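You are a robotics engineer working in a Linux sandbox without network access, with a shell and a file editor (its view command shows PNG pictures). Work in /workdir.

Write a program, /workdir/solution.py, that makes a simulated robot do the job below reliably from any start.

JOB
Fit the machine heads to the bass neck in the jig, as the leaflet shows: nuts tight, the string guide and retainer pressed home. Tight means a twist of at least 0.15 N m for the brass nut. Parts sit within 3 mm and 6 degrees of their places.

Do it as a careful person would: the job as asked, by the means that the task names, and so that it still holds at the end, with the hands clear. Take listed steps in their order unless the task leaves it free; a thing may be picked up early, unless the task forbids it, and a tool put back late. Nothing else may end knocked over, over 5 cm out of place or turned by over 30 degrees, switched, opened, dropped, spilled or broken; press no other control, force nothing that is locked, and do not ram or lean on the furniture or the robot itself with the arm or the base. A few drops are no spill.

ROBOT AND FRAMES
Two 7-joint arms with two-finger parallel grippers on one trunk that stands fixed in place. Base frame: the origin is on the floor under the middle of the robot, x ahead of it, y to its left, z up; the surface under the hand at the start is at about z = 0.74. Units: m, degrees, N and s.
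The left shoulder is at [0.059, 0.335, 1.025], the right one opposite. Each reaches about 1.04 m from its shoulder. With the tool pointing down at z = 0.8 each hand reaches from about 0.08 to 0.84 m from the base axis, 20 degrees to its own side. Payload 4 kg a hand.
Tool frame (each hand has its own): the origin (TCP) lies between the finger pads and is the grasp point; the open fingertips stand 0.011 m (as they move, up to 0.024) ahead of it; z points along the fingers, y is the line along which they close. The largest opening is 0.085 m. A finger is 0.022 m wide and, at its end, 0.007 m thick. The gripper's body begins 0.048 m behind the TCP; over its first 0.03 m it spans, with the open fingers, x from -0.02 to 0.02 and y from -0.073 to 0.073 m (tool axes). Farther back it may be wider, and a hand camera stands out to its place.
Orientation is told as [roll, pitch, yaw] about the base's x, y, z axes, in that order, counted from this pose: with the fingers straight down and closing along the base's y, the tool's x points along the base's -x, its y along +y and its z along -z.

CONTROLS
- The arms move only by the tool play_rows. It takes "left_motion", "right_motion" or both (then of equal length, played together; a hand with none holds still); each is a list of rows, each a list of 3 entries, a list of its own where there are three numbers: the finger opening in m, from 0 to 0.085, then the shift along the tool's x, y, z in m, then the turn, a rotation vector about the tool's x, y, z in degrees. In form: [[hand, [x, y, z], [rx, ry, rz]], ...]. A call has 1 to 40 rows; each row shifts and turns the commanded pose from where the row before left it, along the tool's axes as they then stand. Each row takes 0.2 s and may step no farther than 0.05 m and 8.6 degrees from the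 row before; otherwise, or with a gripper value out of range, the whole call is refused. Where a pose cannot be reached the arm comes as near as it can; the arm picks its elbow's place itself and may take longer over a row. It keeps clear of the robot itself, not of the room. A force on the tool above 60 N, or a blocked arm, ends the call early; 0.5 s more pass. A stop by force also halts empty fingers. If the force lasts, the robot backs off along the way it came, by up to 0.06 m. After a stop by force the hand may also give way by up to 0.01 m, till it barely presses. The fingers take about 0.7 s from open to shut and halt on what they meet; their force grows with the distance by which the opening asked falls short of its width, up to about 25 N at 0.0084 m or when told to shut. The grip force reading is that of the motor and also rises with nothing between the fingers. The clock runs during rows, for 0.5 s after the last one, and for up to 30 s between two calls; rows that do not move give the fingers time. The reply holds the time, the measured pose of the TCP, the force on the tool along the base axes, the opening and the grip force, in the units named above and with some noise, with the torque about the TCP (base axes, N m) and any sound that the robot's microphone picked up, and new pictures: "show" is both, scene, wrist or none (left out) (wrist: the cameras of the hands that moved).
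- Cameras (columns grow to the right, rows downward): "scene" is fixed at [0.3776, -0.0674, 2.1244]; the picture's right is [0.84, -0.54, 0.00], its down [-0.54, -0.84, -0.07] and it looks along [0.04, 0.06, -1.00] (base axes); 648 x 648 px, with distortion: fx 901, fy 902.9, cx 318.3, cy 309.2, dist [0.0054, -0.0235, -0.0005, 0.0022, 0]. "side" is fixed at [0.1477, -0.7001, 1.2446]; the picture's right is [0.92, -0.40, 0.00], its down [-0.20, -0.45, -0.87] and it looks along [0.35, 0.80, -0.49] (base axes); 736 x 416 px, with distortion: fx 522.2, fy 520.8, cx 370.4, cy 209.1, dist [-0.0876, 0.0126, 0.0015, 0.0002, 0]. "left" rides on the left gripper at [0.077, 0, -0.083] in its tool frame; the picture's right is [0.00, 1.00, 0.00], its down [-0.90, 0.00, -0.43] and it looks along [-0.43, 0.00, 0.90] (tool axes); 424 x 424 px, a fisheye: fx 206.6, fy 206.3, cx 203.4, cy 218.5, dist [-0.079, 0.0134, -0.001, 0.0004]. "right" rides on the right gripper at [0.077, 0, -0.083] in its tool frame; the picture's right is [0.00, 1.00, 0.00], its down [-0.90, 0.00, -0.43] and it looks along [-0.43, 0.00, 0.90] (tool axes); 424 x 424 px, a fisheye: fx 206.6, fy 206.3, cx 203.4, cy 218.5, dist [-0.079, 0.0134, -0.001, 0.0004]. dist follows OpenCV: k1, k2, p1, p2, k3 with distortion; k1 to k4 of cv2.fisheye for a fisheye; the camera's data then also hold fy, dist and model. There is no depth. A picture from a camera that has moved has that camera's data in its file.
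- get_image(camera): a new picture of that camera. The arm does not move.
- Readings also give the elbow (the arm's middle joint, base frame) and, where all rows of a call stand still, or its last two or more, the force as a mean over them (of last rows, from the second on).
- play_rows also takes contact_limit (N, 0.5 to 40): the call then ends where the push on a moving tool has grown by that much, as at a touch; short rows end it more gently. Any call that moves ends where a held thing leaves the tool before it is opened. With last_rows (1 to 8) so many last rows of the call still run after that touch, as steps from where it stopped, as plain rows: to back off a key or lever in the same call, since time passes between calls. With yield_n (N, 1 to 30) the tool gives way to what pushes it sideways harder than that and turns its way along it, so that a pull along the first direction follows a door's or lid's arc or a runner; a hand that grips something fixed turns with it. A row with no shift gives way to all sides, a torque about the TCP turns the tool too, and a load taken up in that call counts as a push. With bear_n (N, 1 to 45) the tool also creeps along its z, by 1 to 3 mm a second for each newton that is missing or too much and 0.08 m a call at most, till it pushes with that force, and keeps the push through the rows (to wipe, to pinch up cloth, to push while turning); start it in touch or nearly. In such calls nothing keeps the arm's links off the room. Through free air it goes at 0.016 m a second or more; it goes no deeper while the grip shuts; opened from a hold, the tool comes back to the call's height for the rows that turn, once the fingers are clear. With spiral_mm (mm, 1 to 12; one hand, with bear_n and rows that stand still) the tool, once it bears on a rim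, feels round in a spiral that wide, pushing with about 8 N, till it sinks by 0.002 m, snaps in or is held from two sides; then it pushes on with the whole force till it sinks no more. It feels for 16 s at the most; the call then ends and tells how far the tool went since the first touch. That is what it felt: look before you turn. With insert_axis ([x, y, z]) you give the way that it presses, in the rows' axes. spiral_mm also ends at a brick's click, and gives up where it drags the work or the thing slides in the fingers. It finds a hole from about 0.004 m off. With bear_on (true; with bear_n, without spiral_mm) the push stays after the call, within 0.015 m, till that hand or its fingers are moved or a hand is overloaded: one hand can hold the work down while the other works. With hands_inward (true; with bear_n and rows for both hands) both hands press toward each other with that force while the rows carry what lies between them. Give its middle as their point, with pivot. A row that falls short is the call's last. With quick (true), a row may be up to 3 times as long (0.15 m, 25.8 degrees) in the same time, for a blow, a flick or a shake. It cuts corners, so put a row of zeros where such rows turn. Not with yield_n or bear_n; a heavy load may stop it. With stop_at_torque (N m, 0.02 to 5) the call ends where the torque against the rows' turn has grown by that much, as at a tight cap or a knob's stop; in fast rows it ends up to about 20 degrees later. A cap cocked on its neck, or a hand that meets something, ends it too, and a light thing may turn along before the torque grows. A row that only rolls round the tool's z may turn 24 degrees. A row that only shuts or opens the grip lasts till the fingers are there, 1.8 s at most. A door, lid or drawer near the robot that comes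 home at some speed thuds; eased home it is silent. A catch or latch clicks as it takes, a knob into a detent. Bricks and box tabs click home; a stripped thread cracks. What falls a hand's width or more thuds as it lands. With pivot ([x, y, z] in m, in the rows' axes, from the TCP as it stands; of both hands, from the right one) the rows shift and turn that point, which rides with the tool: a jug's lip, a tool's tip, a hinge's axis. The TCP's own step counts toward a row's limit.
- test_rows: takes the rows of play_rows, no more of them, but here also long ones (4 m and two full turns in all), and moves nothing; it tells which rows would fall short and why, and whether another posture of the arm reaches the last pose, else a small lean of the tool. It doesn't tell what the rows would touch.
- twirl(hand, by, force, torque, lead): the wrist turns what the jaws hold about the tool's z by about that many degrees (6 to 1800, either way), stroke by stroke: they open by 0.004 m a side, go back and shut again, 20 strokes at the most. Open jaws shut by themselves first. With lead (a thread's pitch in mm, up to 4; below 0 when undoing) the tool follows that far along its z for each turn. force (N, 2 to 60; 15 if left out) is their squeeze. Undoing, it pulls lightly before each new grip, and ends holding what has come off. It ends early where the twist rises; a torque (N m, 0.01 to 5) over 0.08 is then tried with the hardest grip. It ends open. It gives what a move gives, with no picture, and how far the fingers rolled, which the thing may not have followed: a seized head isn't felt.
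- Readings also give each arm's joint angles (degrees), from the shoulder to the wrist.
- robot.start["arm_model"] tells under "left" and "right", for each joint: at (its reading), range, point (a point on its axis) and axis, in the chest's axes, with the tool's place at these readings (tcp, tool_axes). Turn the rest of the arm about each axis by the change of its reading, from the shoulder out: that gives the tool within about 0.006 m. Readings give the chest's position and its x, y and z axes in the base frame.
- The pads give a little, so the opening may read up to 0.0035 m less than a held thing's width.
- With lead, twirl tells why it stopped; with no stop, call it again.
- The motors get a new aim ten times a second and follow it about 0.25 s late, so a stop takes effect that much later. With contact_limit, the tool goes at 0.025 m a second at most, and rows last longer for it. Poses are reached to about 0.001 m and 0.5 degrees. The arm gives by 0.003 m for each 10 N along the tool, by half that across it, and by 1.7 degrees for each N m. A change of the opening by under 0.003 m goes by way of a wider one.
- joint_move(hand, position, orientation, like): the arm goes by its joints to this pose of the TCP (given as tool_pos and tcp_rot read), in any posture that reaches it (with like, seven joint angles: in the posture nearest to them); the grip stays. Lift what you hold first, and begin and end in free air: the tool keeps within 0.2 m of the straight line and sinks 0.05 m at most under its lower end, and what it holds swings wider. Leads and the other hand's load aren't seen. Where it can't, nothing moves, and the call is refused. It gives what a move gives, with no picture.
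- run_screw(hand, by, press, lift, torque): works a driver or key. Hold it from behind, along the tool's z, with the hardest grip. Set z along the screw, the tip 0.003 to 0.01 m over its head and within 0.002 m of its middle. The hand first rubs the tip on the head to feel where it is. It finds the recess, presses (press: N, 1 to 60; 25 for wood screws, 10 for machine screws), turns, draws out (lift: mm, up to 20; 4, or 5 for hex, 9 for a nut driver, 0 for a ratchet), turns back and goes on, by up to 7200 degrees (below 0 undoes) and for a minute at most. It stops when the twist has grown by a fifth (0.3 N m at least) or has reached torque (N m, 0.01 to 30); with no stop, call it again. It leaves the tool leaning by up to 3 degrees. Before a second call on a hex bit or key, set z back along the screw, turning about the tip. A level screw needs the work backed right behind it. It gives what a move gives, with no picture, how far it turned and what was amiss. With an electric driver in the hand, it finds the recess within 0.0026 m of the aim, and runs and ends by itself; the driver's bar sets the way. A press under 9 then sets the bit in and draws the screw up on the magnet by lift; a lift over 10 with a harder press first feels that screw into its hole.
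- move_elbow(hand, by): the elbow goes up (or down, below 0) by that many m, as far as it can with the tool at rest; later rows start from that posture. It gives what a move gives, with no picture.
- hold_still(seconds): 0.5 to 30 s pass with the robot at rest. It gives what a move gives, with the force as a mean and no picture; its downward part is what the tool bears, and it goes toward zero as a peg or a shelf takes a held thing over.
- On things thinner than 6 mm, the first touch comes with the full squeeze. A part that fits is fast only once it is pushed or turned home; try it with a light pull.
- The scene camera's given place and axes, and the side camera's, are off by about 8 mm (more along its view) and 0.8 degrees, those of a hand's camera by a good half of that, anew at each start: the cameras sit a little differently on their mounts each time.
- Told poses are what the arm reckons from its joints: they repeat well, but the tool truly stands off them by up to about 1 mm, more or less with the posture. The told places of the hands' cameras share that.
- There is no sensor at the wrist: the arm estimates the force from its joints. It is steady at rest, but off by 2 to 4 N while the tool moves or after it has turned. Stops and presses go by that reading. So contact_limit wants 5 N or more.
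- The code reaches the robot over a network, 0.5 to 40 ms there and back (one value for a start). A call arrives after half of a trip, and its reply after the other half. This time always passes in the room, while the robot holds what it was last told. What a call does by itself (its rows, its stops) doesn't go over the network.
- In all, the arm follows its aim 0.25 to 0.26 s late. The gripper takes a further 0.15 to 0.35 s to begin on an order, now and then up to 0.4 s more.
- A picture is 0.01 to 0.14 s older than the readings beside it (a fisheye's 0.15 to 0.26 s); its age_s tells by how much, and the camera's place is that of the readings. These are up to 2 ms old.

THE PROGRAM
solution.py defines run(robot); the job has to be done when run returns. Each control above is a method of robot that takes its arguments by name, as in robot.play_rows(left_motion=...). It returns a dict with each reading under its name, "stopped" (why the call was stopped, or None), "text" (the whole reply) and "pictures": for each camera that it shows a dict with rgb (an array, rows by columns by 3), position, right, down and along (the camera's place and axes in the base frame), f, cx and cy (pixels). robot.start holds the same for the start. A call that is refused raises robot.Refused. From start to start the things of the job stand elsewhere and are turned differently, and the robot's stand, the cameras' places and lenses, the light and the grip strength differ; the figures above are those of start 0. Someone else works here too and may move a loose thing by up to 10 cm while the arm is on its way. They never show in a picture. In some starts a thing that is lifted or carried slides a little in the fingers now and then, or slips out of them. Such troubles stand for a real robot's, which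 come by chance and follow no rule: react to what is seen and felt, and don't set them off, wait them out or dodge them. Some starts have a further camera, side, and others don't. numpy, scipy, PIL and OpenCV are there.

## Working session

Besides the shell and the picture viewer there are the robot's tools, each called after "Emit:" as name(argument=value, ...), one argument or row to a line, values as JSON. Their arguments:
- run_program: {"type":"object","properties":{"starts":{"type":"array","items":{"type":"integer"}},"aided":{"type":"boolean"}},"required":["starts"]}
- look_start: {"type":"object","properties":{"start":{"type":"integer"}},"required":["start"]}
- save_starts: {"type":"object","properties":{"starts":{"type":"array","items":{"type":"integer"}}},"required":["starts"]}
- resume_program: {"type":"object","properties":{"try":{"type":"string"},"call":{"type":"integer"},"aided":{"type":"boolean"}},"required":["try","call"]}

Start 0 reads:
clock: 0.0
left_tool_pos: [0.4999, 0.213, 1.0169]
left_tcp_rot: [0.0, 0.0, 0.0]
left_contact_force: [0.0, 0.0, 0.0]
left_moment: [0.0, 0.0, 0.0]
left_grip_width: 0.0851
left_gripper_force: 0.0
left_joint angles: [-11.1, 26.7, -40.2, 84.1, 17.4, 75.6, 149.6]
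left_elbow: [0.24, 0.3731, 1.4028]
right_tool_pos: [0.4474, -0.1063, 1.0637]
right_tcp_rot: [0.1, -0.1, 0.0]
right_contact_force: [0.0, 0.0, 0.0]
right_moment: [0.0, 0.0, 0.0]
right_grip_width: 0.0851
right_gripper_force: 0.1
right_joint angles: [11.9, 21.2, -26.7, 79.5, 9.4, 81.5, 141.6]
right_elbow: [0.2069, -0.3051, 1.4179]
chest position: [0.0001, 0.0001, 1.0249]
chest axes: [[1.0, 0.0, 0.0], [0.0, 1.0, 0.0], [0.0, 0.0, 1.0]]
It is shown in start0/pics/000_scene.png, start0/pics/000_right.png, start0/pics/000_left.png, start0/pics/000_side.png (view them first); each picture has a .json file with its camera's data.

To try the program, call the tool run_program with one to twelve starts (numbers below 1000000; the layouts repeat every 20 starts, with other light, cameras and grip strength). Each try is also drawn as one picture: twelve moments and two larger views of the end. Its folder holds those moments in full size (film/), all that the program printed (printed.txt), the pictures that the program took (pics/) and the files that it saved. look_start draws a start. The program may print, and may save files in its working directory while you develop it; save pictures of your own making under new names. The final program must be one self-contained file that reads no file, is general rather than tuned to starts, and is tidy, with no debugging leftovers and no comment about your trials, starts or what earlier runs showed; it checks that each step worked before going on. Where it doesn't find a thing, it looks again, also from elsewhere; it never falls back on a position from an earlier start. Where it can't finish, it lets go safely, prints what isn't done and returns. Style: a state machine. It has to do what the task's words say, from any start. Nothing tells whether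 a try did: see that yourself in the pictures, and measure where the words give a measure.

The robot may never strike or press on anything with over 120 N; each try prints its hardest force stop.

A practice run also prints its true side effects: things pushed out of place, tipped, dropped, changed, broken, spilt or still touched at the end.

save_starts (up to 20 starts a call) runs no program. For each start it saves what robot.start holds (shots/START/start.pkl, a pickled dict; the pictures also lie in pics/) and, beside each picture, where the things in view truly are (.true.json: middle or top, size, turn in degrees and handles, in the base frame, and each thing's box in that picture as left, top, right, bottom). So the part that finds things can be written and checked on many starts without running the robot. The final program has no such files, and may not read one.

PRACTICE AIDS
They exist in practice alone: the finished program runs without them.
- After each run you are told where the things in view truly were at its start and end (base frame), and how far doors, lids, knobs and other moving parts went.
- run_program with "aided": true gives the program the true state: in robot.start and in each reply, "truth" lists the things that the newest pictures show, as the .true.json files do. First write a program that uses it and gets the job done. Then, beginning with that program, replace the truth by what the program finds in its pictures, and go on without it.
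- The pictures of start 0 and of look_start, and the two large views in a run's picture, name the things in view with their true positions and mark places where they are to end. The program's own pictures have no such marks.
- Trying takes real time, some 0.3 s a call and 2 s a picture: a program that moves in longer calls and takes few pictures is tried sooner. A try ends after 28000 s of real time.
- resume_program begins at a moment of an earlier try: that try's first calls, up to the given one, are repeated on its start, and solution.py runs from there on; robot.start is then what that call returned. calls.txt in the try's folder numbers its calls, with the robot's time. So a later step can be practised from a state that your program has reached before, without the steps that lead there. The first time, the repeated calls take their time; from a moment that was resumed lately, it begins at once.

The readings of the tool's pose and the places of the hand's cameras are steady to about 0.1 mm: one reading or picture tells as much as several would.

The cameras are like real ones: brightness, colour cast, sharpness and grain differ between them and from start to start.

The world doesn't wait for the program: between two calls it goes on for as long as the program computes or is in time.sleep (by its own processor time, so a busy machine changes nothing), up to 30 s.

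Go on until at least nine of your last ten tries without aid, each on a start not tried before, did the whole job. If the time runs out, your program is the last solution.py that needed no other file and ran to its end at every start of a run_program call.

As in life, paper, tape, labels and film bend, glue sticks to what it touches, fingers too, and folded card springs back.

```bash
cd /workdir; ls -laR . | head -50; cat start0/pics/*.json; nproc; free -g; python3 -V; pip list 2>/dev/null | head -80
```

```text
.:
total 16
drwxr-xr-x  4 agent agent 4096 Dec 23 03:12 .
drwxr-xr-x 22 root  root  4096 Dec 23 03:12 ..
drwxr-xr-x  2 agent agent 4096 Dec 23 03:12 pics
drwxr-xr-x  3 agent agent 4096 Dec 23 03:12 start0

./pics:
total 8
drwxr-xr-x 2 agent agent 4096 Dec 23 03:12 .
drwxr-xr-x 4 agent agent 4096 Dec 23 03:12 ..

./start0:
total 12
drwxr-xr-x 3 agent agent 4096 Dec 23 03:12 .
drwxr-xr-x 4 agent agent 4096 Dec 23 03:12 ..
drwxr-xr-x 2 agent agent 4096 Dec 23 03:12 pics

./start0/pics:
total 1572
drwxr-xr-x 2 agent agent   4096 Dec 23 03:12 .
drwxr-xr-x 3 agent agent   4096 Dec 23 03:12 ..
-rw-r--r-- 1 agent agent    271 Jan  1  1970 000_left.json
-rw-r--r-- 1 agent agent 233214 Jan  1  1970 000_left.png
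-rw-r--r-- 1 agent agent    270 Jan  1  1970 000_right.json
-rw-r--r-- 1 agent agent 241179 Jan  1  1970 000_right.png
-rw-r--r-- 1 agent agent    278 Jan  1  1970 000_scene.json
-rw-r--r-- 1 agent agent 700238 Jan  1  1970 000_scene.png
-rw-r--r-- 1 agent agent    276 Jan  1  1970 000_side.json
-rw-r--r-- 1 agent agent 408799 Jan  1  1970 000_side.png
{"position": [0.4228, 0.2118, 1.0992], "right": [0.0002, 1.0, -0.0008], "down": [0.9027, 0.0002, 0.4303], "along": [0.4303, -0.0008, -0.9027], "f": 206.6, "cx": 203.4, "cy": 218.5, "fy": 206.3, "dist": [-0.079, 0.0134, -0.001, 0.0004], "model": "fisheye", "age_s": 0.204}{"position": [0.3718, -0.1066, 1.146], "right": [0.0004, 1.0, -0.0002], "down": [0.902, -0.0003, 0.4318], "along": [0.4318, -0.0003, -0.902], "f": 206.6, "cx": 203.4, "cy": 218.5, "fy": 206.3, "dist": [-0.079, 0.0134, -0.001, 0.0004], "model": "fisheye", "age_s": 0.169}{"position": [0.3776, -0.0674, 2.1244], "right": [0.8435, -0.5372, 0.0], "down": [-0.5358, -0.8412, -0.0729], "along": [0.0392, 0.0615, -0.9973], "f": 901.0, "cx": 318.3, "cy": 309.2, "fy": 902.9, "dist": [0.0054, -0.0235, -0.0005, 0.0022, 0], "model": "radial", "age_s": 0.028}{"position": [0.1477, -0.7001, 1.2446], "right": [0.916, -0.4011, 0.0], "down": [-0.1981, -0.4524, -0.8696], "along": [0.3488, 0.7966, -0.4938], "f": 522.2, "cx": 370.4, "cy": 209.1, "fy": 520.8, "dist": [-0.0876, 0.0126, 0.0015, 0.0002, 0], "model": "radial", "age_s": 0.028}2
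               total        used        free      shared  buff/cache   available
Mem:               3           0           3           0           0           3
Swap:              0           0           0
Python 3.13.15
```

View /workdir/start0/pics/000_scene.png

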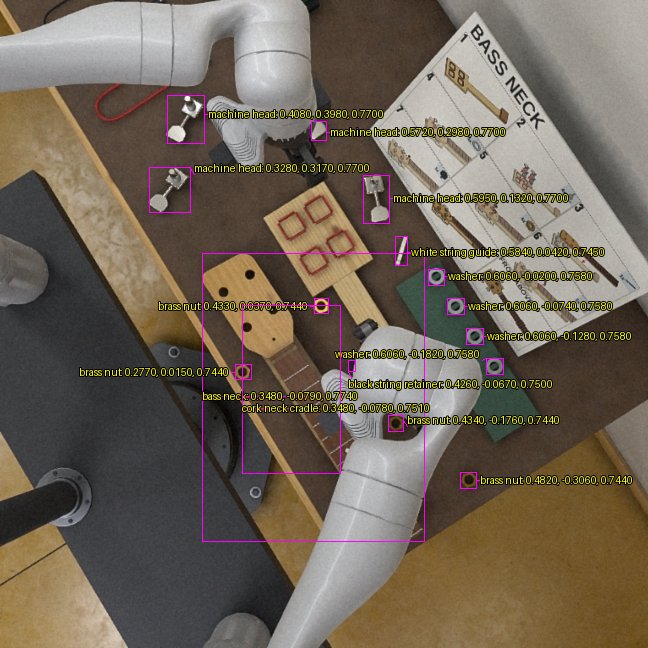

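View /workdir/start0/pics/000_right.png

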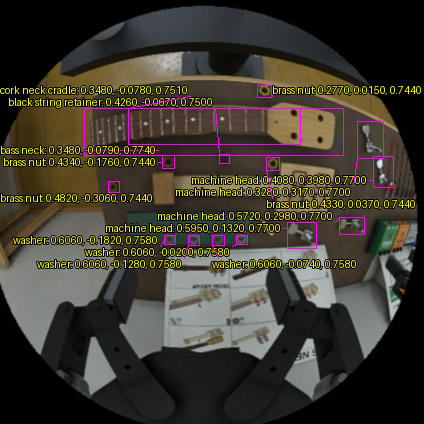

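View /workdir/start0/pics/000_left.png

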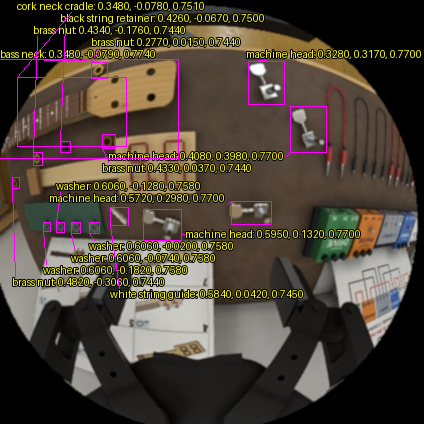

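View /workdir/start0/pics/000_side.png

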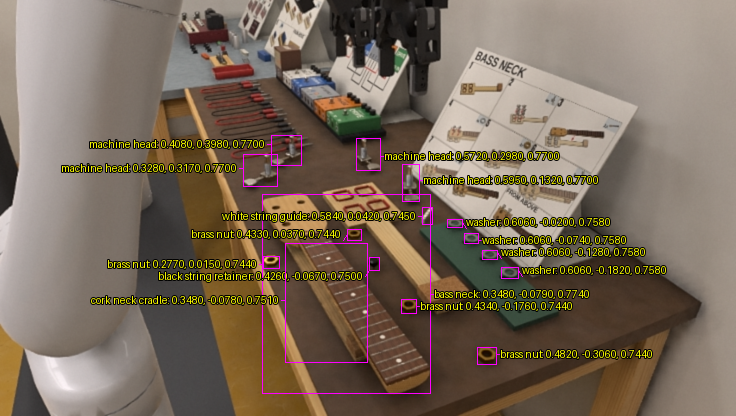

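Emit:
save_starts(
  starts=[0,1,2,3,4,5,6,7,8,9,10,11,12,13,14,15,16,17,18,19],
)

```text
shots/0: start.pkl, pics/000_scene.true.json, pics/000_right.true.json, pics/000_left.true.json, pics/000_side.true.json
shots/1: start.pkl, pics/000_scene.true.json, pics/000_right.true.json, pics/000_left.true.json, pics/000_side.true.json
shots/2: start.pkl, pics/000_scene.true.json, pics/000_right.true.json, pics/000_left.true.json, pics/000_side.true.json
shots/3: start.pkl, pics/000_scene.true.json, pics/000_right.true.json, pics/000_left.true.json, pics/000_side.true.json
shots/4: start.pkl, pics/000_scene.true.json, pics/000_right.true.json, pics/000_left.true.json, pics/000_side.true.json
shots/5: start.pkl, pics/000_scene.true.json, pics/000_right.true.json, pics/000_left.true.json, pics/000_side.true.json
shots/6: start.pkl, pics/000_scene.true.json, pics/000_right.true.json, pics/000_left.true.json, pics/000_side.true.json
shots/7: start.pkl, pics/000_scene.true.json, pics/000_right.true.json, pics/000_left.true.json, pics/000_side.true.json
shots/8: start.pkl, pics/000_scene.true.json, pics/000_right.true.json, pics/000_left.true.json, pics/000_side.true.json
shots/9: start.pkl, pics/000_scene.true.json, pics/000_right.true.json, pics/000_left.true.json, pics/000_side.true.json
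shots/10: start.pkl, pics/000_scene.true.json, pics/000_right.true.json, pics/000_left.true.json, pics/000_side.true.json
shots/11: start.pkl, pics/000_scene.true.json, pics/000_right.true.json, pics/000_left.true.json, pics/000_side.true.json
shots/12: start.pkl, pics/000_scene.true.json, pics/000_right.true.json, pics/000_left.true.json, pics/000_side.true.json
shots/13: start.pkl, pics/000_scene.true.json, pics/000_right.true.json, pics/000_left.true.json, pics/000_side.true.json
shots/14: start.pkl, pics/000_scene.true.json, pics/000_right.true.json, pics/000_left.true.json, pics/000_side.true.json
shots/15: start.pkl, pics/000_scene.true.json, pics/000_right.true.json, pics/000_left.true.json, pics/000_side.true.json
shots/16: start.pkl, pics/000_scene.true.json, pics/000_right.true.json, pics/000_left.true.json, pics/000_side.true.json
shots/17: start.pkl, pics/000_scene.true.json, pics/000_right.true.json, pics/000_left.true.json, pics/000_side.true.json
shots/18: start.pkl, pics/000_scene.true.json, pics/000_right.true.json, pics/000_left.true.json, pics/000_side.true.json
shots/19: start.pkl, pics/000_scene.true.json, pics/000_right.true.json, pics/000_left.true.json, pics/000_side.true.json
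```

```bash
cd /workdir; ls -R shots/0 shots/1; cat shots/0/pics/000_scene.true.json; python3 -c "
import pickle
d=pickle.load(open('shots/0/start.pkl','rb'))
for k,v in d.items():
    if k=='pictures':
        for c,p in v.items(): print(c,{a:(b if a!='rgb' else b.shape) for a,b in p.items()})
    else: print(k,v)
import numpy,scipy,cv2,PIL
print(numpy.__version__,scipy.__version__,cv2.__version__)
"; python3 -c "import matplotlib" ; python3 -c "import torch"; python3 -c "import sklearn"; which gcc g++ cc; python3 -c "help('modules')" 2>/dev/null | tail -90
```

```text
shots/0:
pics
start.pkl

shots/0/pics:
000_left.json
000_left.png
000_left.true.json
000_right.json
000_right.png
000_right.true.json
000_scene.json
000_scene.png
000_scene.true.json
000_side.json
000_side.png
000_side.true.json

shots/1:
pics
start.pkl

shots/1/pics:
000_left.json
000_left.png
000_left.true.json
000_right.json
000_right.png
000_right.true.json
000_scene.json
000_scene.png
000_scene.true.json
000_side.json
000_side.png
000_side.true.json
{"time_s": 0.0, "things": [{"name": "machine head", "centre": [0.595, 0.132, 0.77], "size": [0.029, 0.072, 0.06], "yaw": -21.0, "tilt": 0, "foot_top_z": [0.74, 0.799], "box": [363, 175, 389, 223]}, {"name": "machine head", "centre": [0.408, 0.398, 0.77], "size": [0.029, 0.072, 0.06], "yaw": -63.0, "tilt": 0, "foot_top_z": [0.74, 0.799], "box": [167, 95, 204, 143]}, {"name": "machine head", "centre": [0.328, 0.317, 0.77], "size": [0.029, 0.072, 0.06], "yaw": -69.0, "tilt": 0, "foot_top_z": [0.74, 0.799], "box": [149, 167, 190, 212]}, {"name": "machine head", "centre": [0.572, 0.298, 0.77], "size": [0.029, 0.072, 0.06], "yaw": 4.0, "tilt": 0, "foot_top_z": [0.74, 0.799], "box": [311, 121, 326, 140]}, {"name": "bass neck", "centre": [0.348, -0.079, 0.774],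 "size": [0.498, 0.084, 0.025], "yaw": -88.0, "tilt": 0, "foot_top_z": [0.762, 0.787], "box": [202, 253, 424, 541]}, {"name": "washer", "centre": [0.606, -0.02, 0.758], "size": [0.025, 0.024, 0.002], "yaw": -90.0, "tilt": 0, "foot_top_z": [0.757, 0.759], "box": [428, 269, 444, 285]}, {"name": "washer", "centre": [0.606, -0.074, 0.758], "size": [0.025, 0.024, 0.002], "yaw": -90.0, "tilt": 0, "foot_top_z": [0.757, 0.759], "box": [447, 298, 464, 314]}, {"name": "washer", "centre": [0.606, -0.128, 0.758], "size": [0.025, 0.024, 0.002], "yaw": -90.0, "tilt": 0, "foot_top_z": [0.757, 0.759], "box": [466, 328, 483, 344]}, {"name": "washer", "centre": [0.606, -0.182, 0.758], "size": [0.025, 0.024, 0.002], "yaw": -90.0, "tilt": 0, "foot_top_z": [0.757, 0.759], "box": [486, 358, 503, 374]}, {"name": "brass nut", "centre": [0.433, 0.037, 0.744], "size": [0.021, 0.024, 0.008], "yaw": -41.0, "tilt": 0, "foot_top_z": [0.74, 0.748], "box": [314, 298, 328, 313]}, {"name": "brass nut", "centre": [0.277, 0.015, 0.744], "size": [0.021, 0.024, 0.008], "yaw": 16.0, "tilt": 0, "foot_top_z": [0.74, 0.748], "box": [235, 364, 251, 379]}, {"name": "brass nut", "centre": [0.482, -0.306, 0.744], "size": [0.021, 0.024, 0.008], "yaw": -165.0, "tilt": 0, "foot_top_z": [0.74, 0.748], "box": [460, 472, 476, 488]}, {"name": "brass nut", "centre": [0.434, -0.176, 0.744], "size": [0.021, 0.024, 0.008], "yaw": -39.0, "tilt": 0, "foot_top_z": [0.74, 0.748], "box": [388, 415, 403, 431]}, {"name": "white string guide", "centre": [0.584, 0.042, 0.745], "size": [0.005, 0.044, 0.01], "yaw": 131.0, "tilt": 0, "foot_top_z": [0.74, 0.75], "box": [395, 236, 407, 265]}, {"name": "black string retainer", "centre": [0.426, -0.067, 0.75], "size": [0.017, 0.017, 0.02], "yaw": 38.0, "tilt": 0, "foot_top_z": [0.74, 0.76], "box":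 [348, 360, 355, 371]}, {"name": "cork neck cradle", "centre": [0.348, -0.078, 0.751], "size": [0.33, 0.06, 0.022], "yaw": -88.0, "tilt": 0, "foot_top_z": [0.74, 0.762], "box": [242, 305, 340, 473]}]}stopped None
text clock: 0.0
left_tool_pos: [0.4999, 0.213, 1.0169]
left_tcp_rot: [0.0, 0.0, 0.0]
left_contact_force: [0.0, 0.0, 0.0]
left_moment: [0.0, 0.0, 0.0]
left_grip_width: 0.0851
left_gripper_force: 0.0
left_joint angles: [-11.1, 26.7, -40.2, 84.1, 17.4, 75.6, 149.6]
left_elbow: [0.24, 0.3731, 1.4028]
right_tool_pos: [0.4474, -0.1063, 1.0637]
right_tcp_rot: [0.1, -0.1, 0.0]
right_contact_force: [0.0, 0.0, 0.0]
right_moment: [0.0, 0.0, 0.0]
right_grip_width: 0.0851
right_gripper_force: 0.1
right_joint angles: [11.9, 21.2, -26.7, 79.5, 9.4, 81.5, 141.6]
right_elbow: [0.2069, -0.3051, 1.4179]
chest position: [0.0001, 0.0001, 1.0249]
chest axes: [[1.0, 0.0, 0.0], [0.0, 1.0, 0.0], [0.0, 0.0, 1.0]]
clock 0.0
left_tool_pos [0.4999, 0.213, 1.0169]
left_tcp_rot [0.0, 0.0, 0.0]
left_contact_force [0.0, 0.0, 0.0]
left_moment [0.0, 0.0, 0.0]
left_grip_width 0.0851
left_gripper_force 0.0
left_joint angles [-11.1, 26.7, -40.2, 84.1, 17.4, 75.6, 149.6]
left_elbow [0.24, 0.3731, 1.4028]
right_tool_pos [0.4474, -0.1063, 1.0637]
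right_tcp_rot [0.1, -0.1, 0.0]
right_contact_force [0.0, 0.0, 0.0]
right_moment [0.0, 0.0, 0.0]
right_grip_width 0.0851
right_gripper_force 0.1
right_joint angles [11.9, 21.2, -26.7, 79.5, 9.4, 81.5, 141.6]
right_elbow [0.2069, -0.3051, 1.4179]
chest position [0.0001, 0.0001, 1.0249]
chest axes [[1.0, 0.0, 0.0], [0.0, 1.0, 0.0], [0.0, 0.0, 1.0]]
scene {'position': array([ 0.3776, -0.0674,  2.1244]), 'right': array([ 0.8435, -0.5372,  0.    ]), 'down': array([-0.5358, -0.8412, -0.0729]), 'along': array([ 0.0392,  0.0615, -0.9973]), 'f': 901.0, 'cx': 318.3, 'cy': 309.2, 'fy': 902.9, 'dist': array([ 0.0054, -0.0235, -0.0005,  0.0022,  0.    ]), 'model': 'radial', 'age_s': 0.028, 'rgb': (648, 648, 3)}
right {'position': array([ 0.3718, -0.1066,  1.146 ]), 'right': array([ 4.e-04,  1.e+00, -2.e-04]), 'down': array([ 9.020e-01, -3.000e-04,  4.318e-01]), 'along': array([ 4.318e-01, -3.000e-04, -9.020e-01]), 'f': 206.6, 'cx': 203.4, 'cy': 218.5, 'fy': 206.3, 'dist': array([-0.079 ,  0.0134, -0.001 ,  0.0004]), 'model': 'fisheye', 'age_s': 0.169, 'rgb': (424, 424, 3)}
left {'position': array([0.4228, 0.2118, 1.0992]), 'right': array([ 2.e-04,  1.e+00, -8.e-04]), 'down': array([9.027e-01, 2.000e-04, 4.303e-01]), 'along': array([ 4.303e-01, -8.000e-04, -9.027e-01]), 'f': 206.6, 'cx': 203.4, 'cy': 218.5, 'fy': 206.3, 'dist': array([-0.079 ,  0.0134, -0.001 ,  0.0004]), 'model': 'fisheye', 'age_s': 0.204, 'rgb': (424, 424, 3)}
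side {'position': array([ 0.1477, -0.7001,  1.2446]), 'right': array([ 0.916 , -0.4011,  0.    ]), 'down': array([-0.1981, -0.4524, -0.8696]), 'along': array([ 0.3488,  0.7966, -0.4938]), 'f': 522.2, 'cx': 370.4, 'cy': 209.1, 'fy': 520.8, 'dist': array([-0.0876,  0.0126,  0.0015,  0.0002,  0.    ]), 'model': 'radial', 'age_s': 0.028, 'rgb': (416, 736, 3)}
arm_model {'left': {'at': [-11.14, 26.66, -40.21, 84.06, 17.42, 75.63, 149.63], 'range': [[-175.0, 175.0], [-126.0, 126.0], [-175.0, 175.0], [2.0, 145.0], [-175.0, 175.0], [-117.0, 117.0], [-175.0, 175.0]], 'point': [[0.06, 0.33, -0.1284], [0.059, 0.3353, 0.0], [0.1503, 0.3598, 0.188], [0.2403, 0.3725, 0.3779], [0.4118, 0.2649, 0.328], [0.5002, 0.2129, 0.3016], [0.5001, 0.2128, 0.1342]], 'axis': [[0.0, 0.0, -1.0], [-0.1932, 0.9812, 0.0], [0.4402, 0.0867, 0.8937], [0.4185, 0.8608, -0.2896], [0.8357, -0.4899, -0.2484], [0.5058, 0.8626, 0.0005], [0.0, 0.0005, -1.0]], 'slides': [False, False, False, False, False, False, False], 'tcp': [0.5001, 0.2129, -0.0079], 'tool_axes': [[-1.0, 0.0003, 0.0], [0.0003, 1.0, 0.0005], [0.0, 0.0005, -1.0]]}, 'right': {'at': [11.86, 21.17, -26.73, 79.46, 9.45, 81.47, 141.56], 'range': [[-175.0, 175.0], [-126.0, 126.0], [-175.0, 175.0], [2.0, 145.0], [-175.0, 175.0], [-117.0, 117.0], [-175.0, 175.0]], 'point': [[0.06, -0.33, -0.1284], [0.0611, -0.3353, 0.0], [0.1368, -0.3259, 0.1962], [0.2073, -0.3053, 0.3934], [0.3651, -0.1721, 0.3639], [0.4471, -0.1069, 0.3484], [0.4472, -0.1065, 0.181]], 'axis': [[0.0, 0.0, 1.0], [-0.2055, 0.9787, 0.0], [-0.3534, -0.0742, -0.9325], [-0.594, 0.7879, 0.1624], [-0.7751, -0.6146, 0.1464], [-0.6213, 0.7836, 0.0], [-0.0015, -0.0012, 1.0]], 'slides': [False, False, False, False, False, False, False], 'tcp': [0.4475, -0.1064, 0.0389], 'tool_axes': [[-1.0, 0.0005, -0.0015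], [0.0005, 1.0, 0.0012], [0.0015, 0.0012, -1.0]]}}
2.3.5 1.16.1 4.12.0

Please wait a moment while I gather a list of all available modules...

OpenGL              _stat               fcntl               readline
PIL                 _statistics         filecmp             reprlib
__future__          _string             fileinput           resource
__hello__           _strptime           fnmatch             rlcompleter
__phello__          _struct             fractions           robot_link
_abc                _suggestions        fsspec              runpy
_aix_support        _symtable           ftplib              sched
_android_support    _sysconfig          functools           scipy
_apple_support      _sysconfigdata__linux_x86_64-linux-gnu gc                  secrets
_ast                _testbuffer         genericpath         select
_asyncio            _testcapi           getopt              selectors
_bisect             _testclinic         getpass             shelve
_blake2             _testclinic_limited gettext             shlex
_bz2                _testexternalinspection glfw                shutil
_codecs             _testimportmultiple glob                signal
_codecs_cn          _testinternalcapi   graphlib            site
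_codecs_hk          _testlimitedcapi    grp                 smtplib
_codecs_iso2022     _testmultiphase     gzip                socket
_codecs_jp          _testsinglephase    hashlib             socketserver
_codecs_kr          _thread             heapq               sqlite3
_codecs_tw          _threading_local    hmac                sre_compile
_collections        _tokenize           html                sre_constants
_collections_abc    _tracemalloc        http                sre_parse
_colorize           _typing             idlelib             ssl
_compat_pickle      _uuid               imaplib             stat
_compression        _warnings           importlib           statistics
_contextvars        _weakref            importlib_resources string
_csv                _weakrefset         inspect             stringprep
_ctypes             _xxtestfuzz         io                  struct
_ctypes_test        _zoneinfo           ipaddress           subprocess
_curses             abc                 itertools           symtable
_curses_panel       absl                json                sys
_datetime           antigravity         keyword             sysconfig
_dbm                argparse            linecache           syslog
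_decimal            array               locale              tabnanny
_elementtree        ast                 logging             tarfile
_functools          asyncio             lzma                tempfile
_gdbm               atexit              mailbox             termios
_hashlib            base64              marshal             test
_heapq              bdb                 math                textwrap
_imp                binascii            mimetypes           this
_interpchannels     bisect              mmap                threading
_interpqueues       builtins            modulefinder        time
_interpreters       bz2                 mujoco              timeit
_io                 cProfile            multiprocessing     tkinter
_ios_support        calendar            netrc               token
_json               cmath               ntpath              tokenize
_locale             cmd                 nturl2path          tomllib
_lsprof             code                numbers             trace
_lzma               codecs              numpy               traceback
_markupbase         codeop              opcode              tracemalloc
_md5                collections         operator            tty
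_multibytecodec     colorsys            optparse            turtle
_multiprocessing    compileall          os                  turtledemo
_opcode             concurrent          pathlib             types
_opcode_metadata    configparser        pdb                 typing
_operator           contextlib          pickle              typing_extensions
_osx_support        contextvars         pickletools         unicodedata
_pickle             copy                pkgutil             unittest
_posixshmem         copyreg             platform            urllib
_posixsubprocess    csv                 plistlib            uuid
_py_abc             ctypes              poplib              venv
_pydatetime         curses              posix               warnings
_pydecimal          cv2                 posixpath           wave
_pyio               dataclasses         pprint              weakref
_pylong             datetime            profile             webbrowser
_pyrepl             dbm                 pstats              wsgiref
_queue              decimal             pty                 xml
_random             difflib             pwd                 xmlrpc
_sha1               dis                 py_compile          xxlimited
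_sha2               doctest             pyclbr              xxlimited_35
_sha3               email               pydoc               xxsubtype
_signal             encodings           pydoc_data          zipapp
_sitebuiltins       ensurepip           pyexpat             zipfile
_socket             enum                queue               zipimport
_sqlite3            errno               quopri              zipp
_sre                etils               random              zlib
_ssl                faulthandler        re                  zoneinfo

Enter any module name to get more help.  Or, type "modules spam" to search
for modules whose name or summary contain the string "spam".
Traceback (most recent call last):
  File "<string>", line 1, in <module>
    import matplotlib
ModuleNotFoundError: No module named 'matplotlib'
Traceback (most recent call last):
  File "<string>", line 1, in <module>
    import torch
ModuleNotFoundError: No module named 'torch'
Traceback (most recent call last):
  File "<string>", line 1, in <module>
    import sklearn
ModuleNotFoundError: No module named 'sklearn'
which: no gcc in (/usr/local/sbin:/usr/local/bin:/usr/sbin:/usr/bin:/sbin:/bin)
which: no g++ in (/usr/local/sbin:/usr/local/bin:/usr/sbin:/usr/bin:/sbin:/bin)
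which: no cc in (/usr/local/sbin:/usr/local/bin:/usr/sbin:/usr/bin:/sbin:/bin)
```

```bash
cd /workdir; mkdir -p v; cat > mont.py <<'E'
import sys,cv2,numpy as np
def mont(files,out,cols=3,scale=1.0):
    ims=[cv2.imread(f) if isinstance(f,str) else f for f in files]
    ims=[cv2.resize(i,None,fx=scale,fy=scale,interpolation=cv2.INTER_CUBIC if scale>1 else cv2.INTER_AREA) for i in ims]
    h=max(i.shape[0] for i in ims);w=max(i.shape[1] for i in ims)
    rows=(len(ims)+cols-1)//cols
    M=np.zeros((rows*h,cols*w,3),np.uint8)
    for k,i in enumerate(ims):
        if i.ndim==2:i=cv2.cvtColor(i,cv2.COLOR_GRAY2BGR)
        M[(k//cols)*h:(k//cols)*h+i.shape[0],(k%cols)*w:(k%cols)*w+i.shape[1]]=i
    cv2.imwrite(out,M)
if __name__=='__main__':
    mont(sys.argv[4:],sys.argv[1],int(sys.argv[2]),float(sys.argv[3]))
E
python3 mont.py v/a.png 3 1 shots/{0,1,2,3,4,5}/pics/000_scene.png; python3 mont.py v/b.png 2 1 shots/{0,1,2,3,4,5}/pics/000_side.png
python3 - <<'E'
import json,pickle,glob
for s in range(20):
    d=pickle.load(open(f'shots/{s}/start.pkl','rb'))
    T={}
    for f in glob.glob(f'shots/{s}/pics/*.true.json'):
        for t in json.load(open(f))['things']:
            T[(t['name'],tuple(t.get('centre',t.get('top'))))]=t
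    print('==',s,d['left_tool_pos'],d['right_tool_pos'],d['chest position'],{c:(p['rgb'].shape,p['f']) for c,p in d['pictures'].items()},d['pictures']['scene']['position'])
    for k,t in sorted(T.items()): print('  ',k[0],k[1],t['size'],t['yaw'],t['tilt'],t['foot_top_z'],[x for x in t if x not in('name','centre','size','yaw','tilt','foot_top_z','box')] or '') if s<4 else None
E
```

```text
== 0 [0.4999, 0.213, 1.0169] [0.4474, -0.1063, 1.0637] [0.0001, 0.0001, 1.0249] {'scene': ((648, 648, 3), 901.0), 'right': ((424, 424, 3), 206.6), 'left': ((424, 424, 3), 206.6), 'side': ((416, 736, 3), 522.2)} [ 0.3776 -0.0674  2.1244]
   bass neck (0.348, -0.079, 0.774) [0.498, 0.084, 0.025] -88.0 0 [0.762, 0.787] 
   black string retainer (0.426, -0.067, 0.75) [0.017, 0.017, 0.02] 38.0 0 [0.74, 0.76] 
   brass nut (0.277, 0.015, 0.744) [0.021, 0.024, 0.008] 16.0 0 [0.74, 0.748] 
   brass nut (0.433, 0.037, 0.744) [0.021, 0.024, 0.008] -41.0 0 [0.74, 0.748] 
   brass nut (0.434, -0.176, 0.744) [0.021, 0.024, 0.008] -39.0 0 [0.74, 0.748] 
   brass nut (0.482, -0.306, 0.744) [0.021, 0.024, 0.008] -165.0 0 [0.74, 0.748] 
   cork neck cradle (0.348, -0.078, 0.751) [0.33, 0.06, 0.022] -88.0 0 [0.74, 0.762] 
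   machine head (0.328, 0.317, 0.77) [0.029, 0.072, 0.06] -69.0 0 [0.74, 0.799] 
   machine head (0.408, 0.398, 0.77) [0.029, 0.072, 0.06] -63.0 0 [0.74, 0.799] 
   machine head (0.572, 0.298, 0.77) [0.029, 0.072, 0.06] 4.0 0 [0.74, 0.799] 
   machine head (0.595, 0.132, 0.77) [0.029, 0.072, 0.06] -21.0 0 [0.74, 0.799] 
   washer (0.606, -0.182, 0.758) [0.025, 0.024, 0.002] -90.0 0 [0.757, 0.759] 
   washer (0.606, -0.128, 0.758) [0.025, 0.024, 0.002] -90.0 0 [0.757, 0.759] 
   washer (0.606, -0.074, 0.758) [0.025, 0.024, 0.002] -90.0 0 [0.757, 0.759] 
   washer (0.606, -0.02, 0.758) [0.025, 0.024, 0.002] -90.0 0 [0.757, 0.759] 
   white string guide (0.584, 0.042, 0.745) [0.005, 0.044, 0.01] 131.0 0 [0.74, 0.75] 
== 1 [0.4574, 0.0512, 1.0154] [0.508, -0.3733, 1.0636] [-0.0002, -0.0, 1.0246] {'scene': ((648, 648, 3), 728.3), 'right': ((424, 424, 3), 206.6), 'left': ((424, 424, 3), 206.6), 'side': ((416, 736, 3), 525.3)} [0.5577 0.1149 1.8047]
   bass neck (0.376, -0.239, 0.774) [0.498, 0.084, 0.025] -92.0 0 [0.762, 0.787] 
   black string retainer (0.588, -0.126, 0.75) [0.017, 0.017, 0.02] 82.0 0 [0.74, 0.76] 
   brass nut (0.452, -0.209, 0.744) [0.021, 0.024, 0.008] -14.0 0 [0.74, 0.748] 
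   brass nut (0.478, -0.285, 0.744) [0.021, 0.024, 0.008] 150.0 0 [0.74, 0.748] 
   brass nut (0.539, -0.444, 0.744) [0.021, 0.024, 0.008] -35.0 0 [0.74, 0.748] 
   brass nut (0.709, -0.444, 0.744) [0.021, 0.024, 0.008] -60.0 0 [0.74, 0.748] 
   green parts board (0.624, -0.3, 0.748) [0.28, 0.08, 0.017] -86.0 0 [0.74, 0.757] 
   machine head (0.367, 0.158, 0.77) [0.029, 0.072, 0.06] -68.0 0 [0.74, 0.799] 
   machine head (0.388, 0.065, 0.77) [0.029, 0.072, 0.06] -179.0 0 [0.74, 0.799] 
   machine head (0.615, 0.094, 0.77) [0.029, 0.072, 0.06] -45.0 0 [0.74, 0.799] 
   machine head (0.764, 0.156, 0.77) [0.029, 0.072, 0.06] 86.0 0 [0.74, 0.799] 
   washer (0.637, -0.179, 0.758) [0.025, 0.024, 0.002] -86.0 0 [0.757, 0.759] 
   washer (0.641, -0.233, 0.758) [0.025, 0.024, 0.002] -86.0 0 [0.757, 0.759] 
   washer (0.645, -0.287, 0.758) [0.025, 0.024, 0.002] -86.0 0 [0.757, 0.759] 
   washer (0.648, -0.341, 0.758) [0.025, 0.024, 0.002] -86.0 0 [0.757, 0.759] 
   white string guide (0.547, 0.273, 0.745) [0.005, 0.044, 0.01] 98.0 0 [0.74, 0.75] 
== 2 [0.4741, 0.2651, 1.085] [0.4265, -0.1716, 1.092] [0.0001, -0.0, 1.0247] {'scene': ((648, 648, 3), 854.3), 'right': ((424, 424, 3), 206.6), 'left': ((424, 424, 3), 206.6), 'side': ((416, 736, 3), 469.4)} [-0.1083  0.0851  2.0793]
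   bass neck (0.268, -0.089, 0.774) [0.498, 0.084, 0.025] -89.0 0 [0.762, 0.787] 
   black string retainer (0.545, 0.034, 0.75) [0.017, 0.017, 0.02] -158.0 0 [0.74, 0.76] 
   brass nut (0.347, -0.043, 0.744) [0.021, 0.024, 0.008] 137.0 0 [0.74, 0.748] 
   brass nut (0.366, -0.1, 0.744) [0.021, 0.024, 0.008] -32.0 0 [0.74, 0.748] 
   brass nut (0.433, -0.282, 0.744) [0.021, 0.024, 0.008] 56.0 0 [0.74, 0.748] 
   brass nut (0.45, -0.099, 0.756) [0.021, 0.024, 0.008] -123.0 0 [0.752, 0.76] 
   green parts board (0.533, -0.143, 0.748) [0.28, 0.08, 0.017] -91.0 0 [0.74, 0.757] 
   machine head (0.313, 0.285, 0.77) [0.029, 0.072, 0.06] 19.0 0 [0.74, 0.799] 
   machine head (0.32, 0.409, 0.77) [0.029, 0.072, 0.06] 139.0 0 [0.74, 0.799] 
   machine head (0.417, 0.331, 0.77) [0.029, 0.072, 0.06] 16.0 0 [0.74, 0.799] 
   machine head (0.423, 0.243, 0.77) [0.029, 0.072, 0.06] -121.0 0 [0.74, 0.799] 
   washer (0.553, -0.185, 0.758) [0.025, 0.024, 0.002] -91.0 0 [0.757, 0.759] 
   washer (0.554, -0.131, 0.758) [0.025, 0.024, 0.002] -91.0 0 [0.757, 0.759] 
   washer (0.556, -0.077, 0.758) [0.025, 0.024, 0.002] -91.0 0 [0.757, 0.759] 
   washer (0.557, -0.023, 0.758) [0.025, 0.024, 0.002] -91.0 0 [0.757, 0.759] 
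   white string guide (0.645, 0.333, 0.745) [0.005, 0.044, 0.01] 134.0 0 [0.74, 0.75] 
== 3 [0.4911, 0.2325, 1.0483] [0.4278, -0.1702, 1.0889] [0.0, -0.0001, 1.0248] {'scene': ((648, 648, 3), 844.4), 'right': ((424, 424, 3), 206.6), 'left': ((424, 424, 3), 206.6), 'side': ((416, 736, 3), 525.3)} [0.1798 0.145  1.8124]
   bass neck (0.331, -0.079, 0.774) [0.498, 0.084, 0.025] -87.0 0 [0.762, 0.787] 
   black string retainer (0.49, -0.309, 0.75) [0.017, 0.017, 0.02] -100.0 0 [0.74, 0.76] 
   brass nut (0.402, -0.149, 0.744) [0.021, 0.024, 0.008] -69.0 0 [0.74, 0.748] 
   brass nut (0.487, -0.004, 0.756) [0.021, 0.024, 0.008] -164.0 0 [0.752, 0.76] 
   brass nut (0.612, -0.372, 0.744) [0.021, 0.024, 0.008] -5.0 0 [0.74, 0.748] 
   brass nut (0.736, -0.291, 0.744) [0.021, 0.024, 0.008] 66.0 0 [0.74, 0.748] 
   machine head (0.328, 0.325, 0.77) [0.029, 0.072, 0.06] 19.0 0 [0.74, 0.799] 
   machine head (0.449, 0.195, 0.77) [0.029, 0.072, 0.06] -50.0 0 [0.74, 0.799] 
   machine head (0.503, 0.321, 0.77) [0.029, 0.072, 0.06] 137.0 0 [0.74, 0.799] 
   machine head (0.56, 0.176, 0.77) [0.029, 0.072, 0.06] -94.0 0 [0.74, 0.799] 
   red patch plug (0.46, 0.412, 0.747) [0.014, 0.014, 0.07] -90.0 90 [0.74, 0.754] 
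   washer (0.606, -0.232, 0.758) [0.025, 0.024, 0.002] -90.0 0 [0.757, 0.759] 
   washer (0.606, -0.178, 0.758) [0.025, 0.024, 0.002] -90.0 0 [0.757, 0.759] 
   washer (0.606, -0.124, 0.758) [0.025, 0.024, 0.002] -90.0 0 [0.757, 0.759] 
   washer (0.606, -0.07, 0.758) [0.025, 0.024, 0.002] -90.0 0 [0.757, 0.759] 
   white string guide (0.669, 0.316, 0.745) [0.005, 0.044, 0.01] 176.0 0 [0.74, 0.75] 
== 4 [0.489, 0.237, 1.0284] [0.5038, -0.2042, 1.0289] [0.0001, -0.0002, 1.025] {'scene': ((648, 648, 3), 713.3), 'right': ((424, 424, 3), 206.6), 'left': ((424, 424, 3), 206.6), 'side': ((416, 736, 3), 487.7)} [0.2521 0.0513 1.752 ]
== 5 [0.4821, 0.251, 0.9888] [0.4261, -0.1727, 1.0741] [-0.0002, 0.0, 1.0246] {'scene': ((648, 648, 3), 710.3), 'right': ((424, 424, 3), 206.6), 'left': ((424, 424, 3), 206.6), 'side': ((416, 736, 3), 517.5)} [0.0989 0.0742 1.6958]
== 6 [0.5209, 0.1549, 1.0354] [0.4503, -0.3045, 1.0407] [-0.0002, 0.0, 1.0249] {'scene': ((648, 648, 3), 721.4), 'right': ((424, 424, 3), 206.6), 'left': ((424, 424, 3), 206.6), 'side': ((416, 736, 3), 509.2)} [0.1879 0.0546 1.7595]
== 7 [0.4914, 0.2313, 1.022] [0.5087, -0.1915, 1.0473] [-0.0001, 0.0002, 1.0246] {'scene': ((648, 648, 3), 901.0), 'right': ((424, 424, 3), 206.6), 'left': ((424, 424, 3), 206.6), 'side': ((416, 736, 3), 518.0)} [-0.0915 -0.1855  2.0833]
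== 8 [0.4394, 0.1363, 1.0444] [0.5465, -0.3073, 0.9861] [-0.0, -0.0, 1.0247] {'scene': ((648, 648, 3), 690.8), 'right': ((424, 424, 3), 206.6), 'left': ((424, 424, 3), 206.6), 'side': ((416, 736, 3), 525.3)} [0.5129 0.0902 1.7713]
== 9 [0.4406, 0.1317, 1.0517] [0.4931, -0.3028, 1.0179] [-0.0, -0.0, 1.0247] {'scene': ((648, 648, 3), 746.5), 'right': ((424, 424, 3), 206.6), 'left': ((424, 424, 3), 206.6), 'side': ((416, 736, 3), 525.3)} [ 0.0532 -0.0414  1.7892]
== 10 [0.4333, 0.1533, 1.0876] [0.4931, -0.2292, 0.9967] [-0.0, -0.0001, 1.0248] {'scene': ((648, 648, 3), 678.9), 'right': ((424, 424, 3), 206.6), 'left': ((424, 424, 3), 206.6), 'side': ((416, 736, 3), 525.3)} [ 0.0898 -0.1718  1.7587]
== 11 [0.5233, 0.1474, 1.0237] [0.4845, -0.2466, 1.0502] [-0.0, -0.0001, 1.0249] {'scene': ((648, 648, 3), 692.2), 'right': ((424, 424, 3), 206.6), 'left': ((424, 424, 3), 206.6), 'side': ((416, 736, 3), 525.3)} [ 0.2807 -0.0504  1.834 ]
== 12 [0.4779, 0.2589, 1.0551] [0.4618, -0.5841, 1.0377] [0.0001, -0.0001, 1.0248] {'scene': ((648, 648, 3), 901.0), 'right': ((424, 424, 3), 206.6), 'left': ((424, 424, 3), 206.6), 'side': ((416, 736, 3), 525.3)} [ 0.0225 -0.3348  2.1518]
== 13 [0.4733, 0.2659, 1.011] [0.436, -0.1468, 1.0695] [0.0001, -0.0, 1.0247] {'scene': ((648, 648, 3), 742.9), 'right': ((424, 424, 3), 206.6), 'left': ((424, 424, 3), 206.6), 'side': ((416, 736, 3), 525.3)} [0.2183 0.1404 1.7303]
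== 14 [0.5349, 0.0935, 0.9958] [0.4803, -0.2545, 1.0741] [0.0001, -0.0001, 1.0249] {'scene': ((648, 648, 3), 745.6), 'right': ((424, 424, 3), 206.6), 'left': ((424, 424, 3), 206.6), 'side': ((416, 736, 3), 491.0)} [ 0.1364 -0.0293  1.7602]
== 15 [0.4737, 0.2663, 1.0412] [0.4993, -0.2144, 1.0299] [0.0, -0.0001, 1.0249] {'scene': ((648, 648, 3), 736.7), 'right': ((424, 424, 3), 206.6), 'left': ((424, 424, 3), 206.6), 'side': ((416, 736, 3), 520.4)} [ 0.1068 -0.185   1.7849]
== 16 [0.4958, 0.2225, 1.0044] [0.5289, -0.1235, 1.0208] [-0.0, -0.0002, 1.0248] {'scene': ((648, 648, 3), 889.9), 'right': ((424, 424, 3), 206.6), 'left': ((424, 424, 3), 206.6), 'side': ((416, 736, 3), 506.6)} [-0.1552  0.0162  2.0726]
== 17 [0.4268, 0.1712, 1.0737] [0.5145, -0.1744, 1.002] [-0.0, -0.0, 1.0247] {'scene': ((648, 648, 3), 671.5), 'right': ((424, 424, 3), 206.6), 'left': ((424, 424, 3), 206.6), 'side': ((416, 736, 3), 525.3)} [0.7358 0.0483 1.7808]
== 18 [0.541, 0.0582, 1.0803] [0.464, -0.4216, 1.0864] [-0.0001, 0.0001, 1.0248] {'scene': ((648, 648, 3), 731.2), 'right': ((424, 424, 3), 206.6), 'left': ((424, 424, 3), 206.6), 'side': ((416, 736, 3), 494.8)} [ 0.6204 -0.1932  1.7711]
== 19 [0.4817, 0.2512, 1.0267] [0.492, -0.2311, 1.0132] [0.0001, -0.0, 1.0249] {'scene': ((648, 648, 3), 690.1), 'right': ((424, 424, 3), 206.6), 'left': ((424, 424, 3), 206.6), 'side': ((416, 736, 3), 500.5)} [0.1024 0.0695 1.7775]
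```

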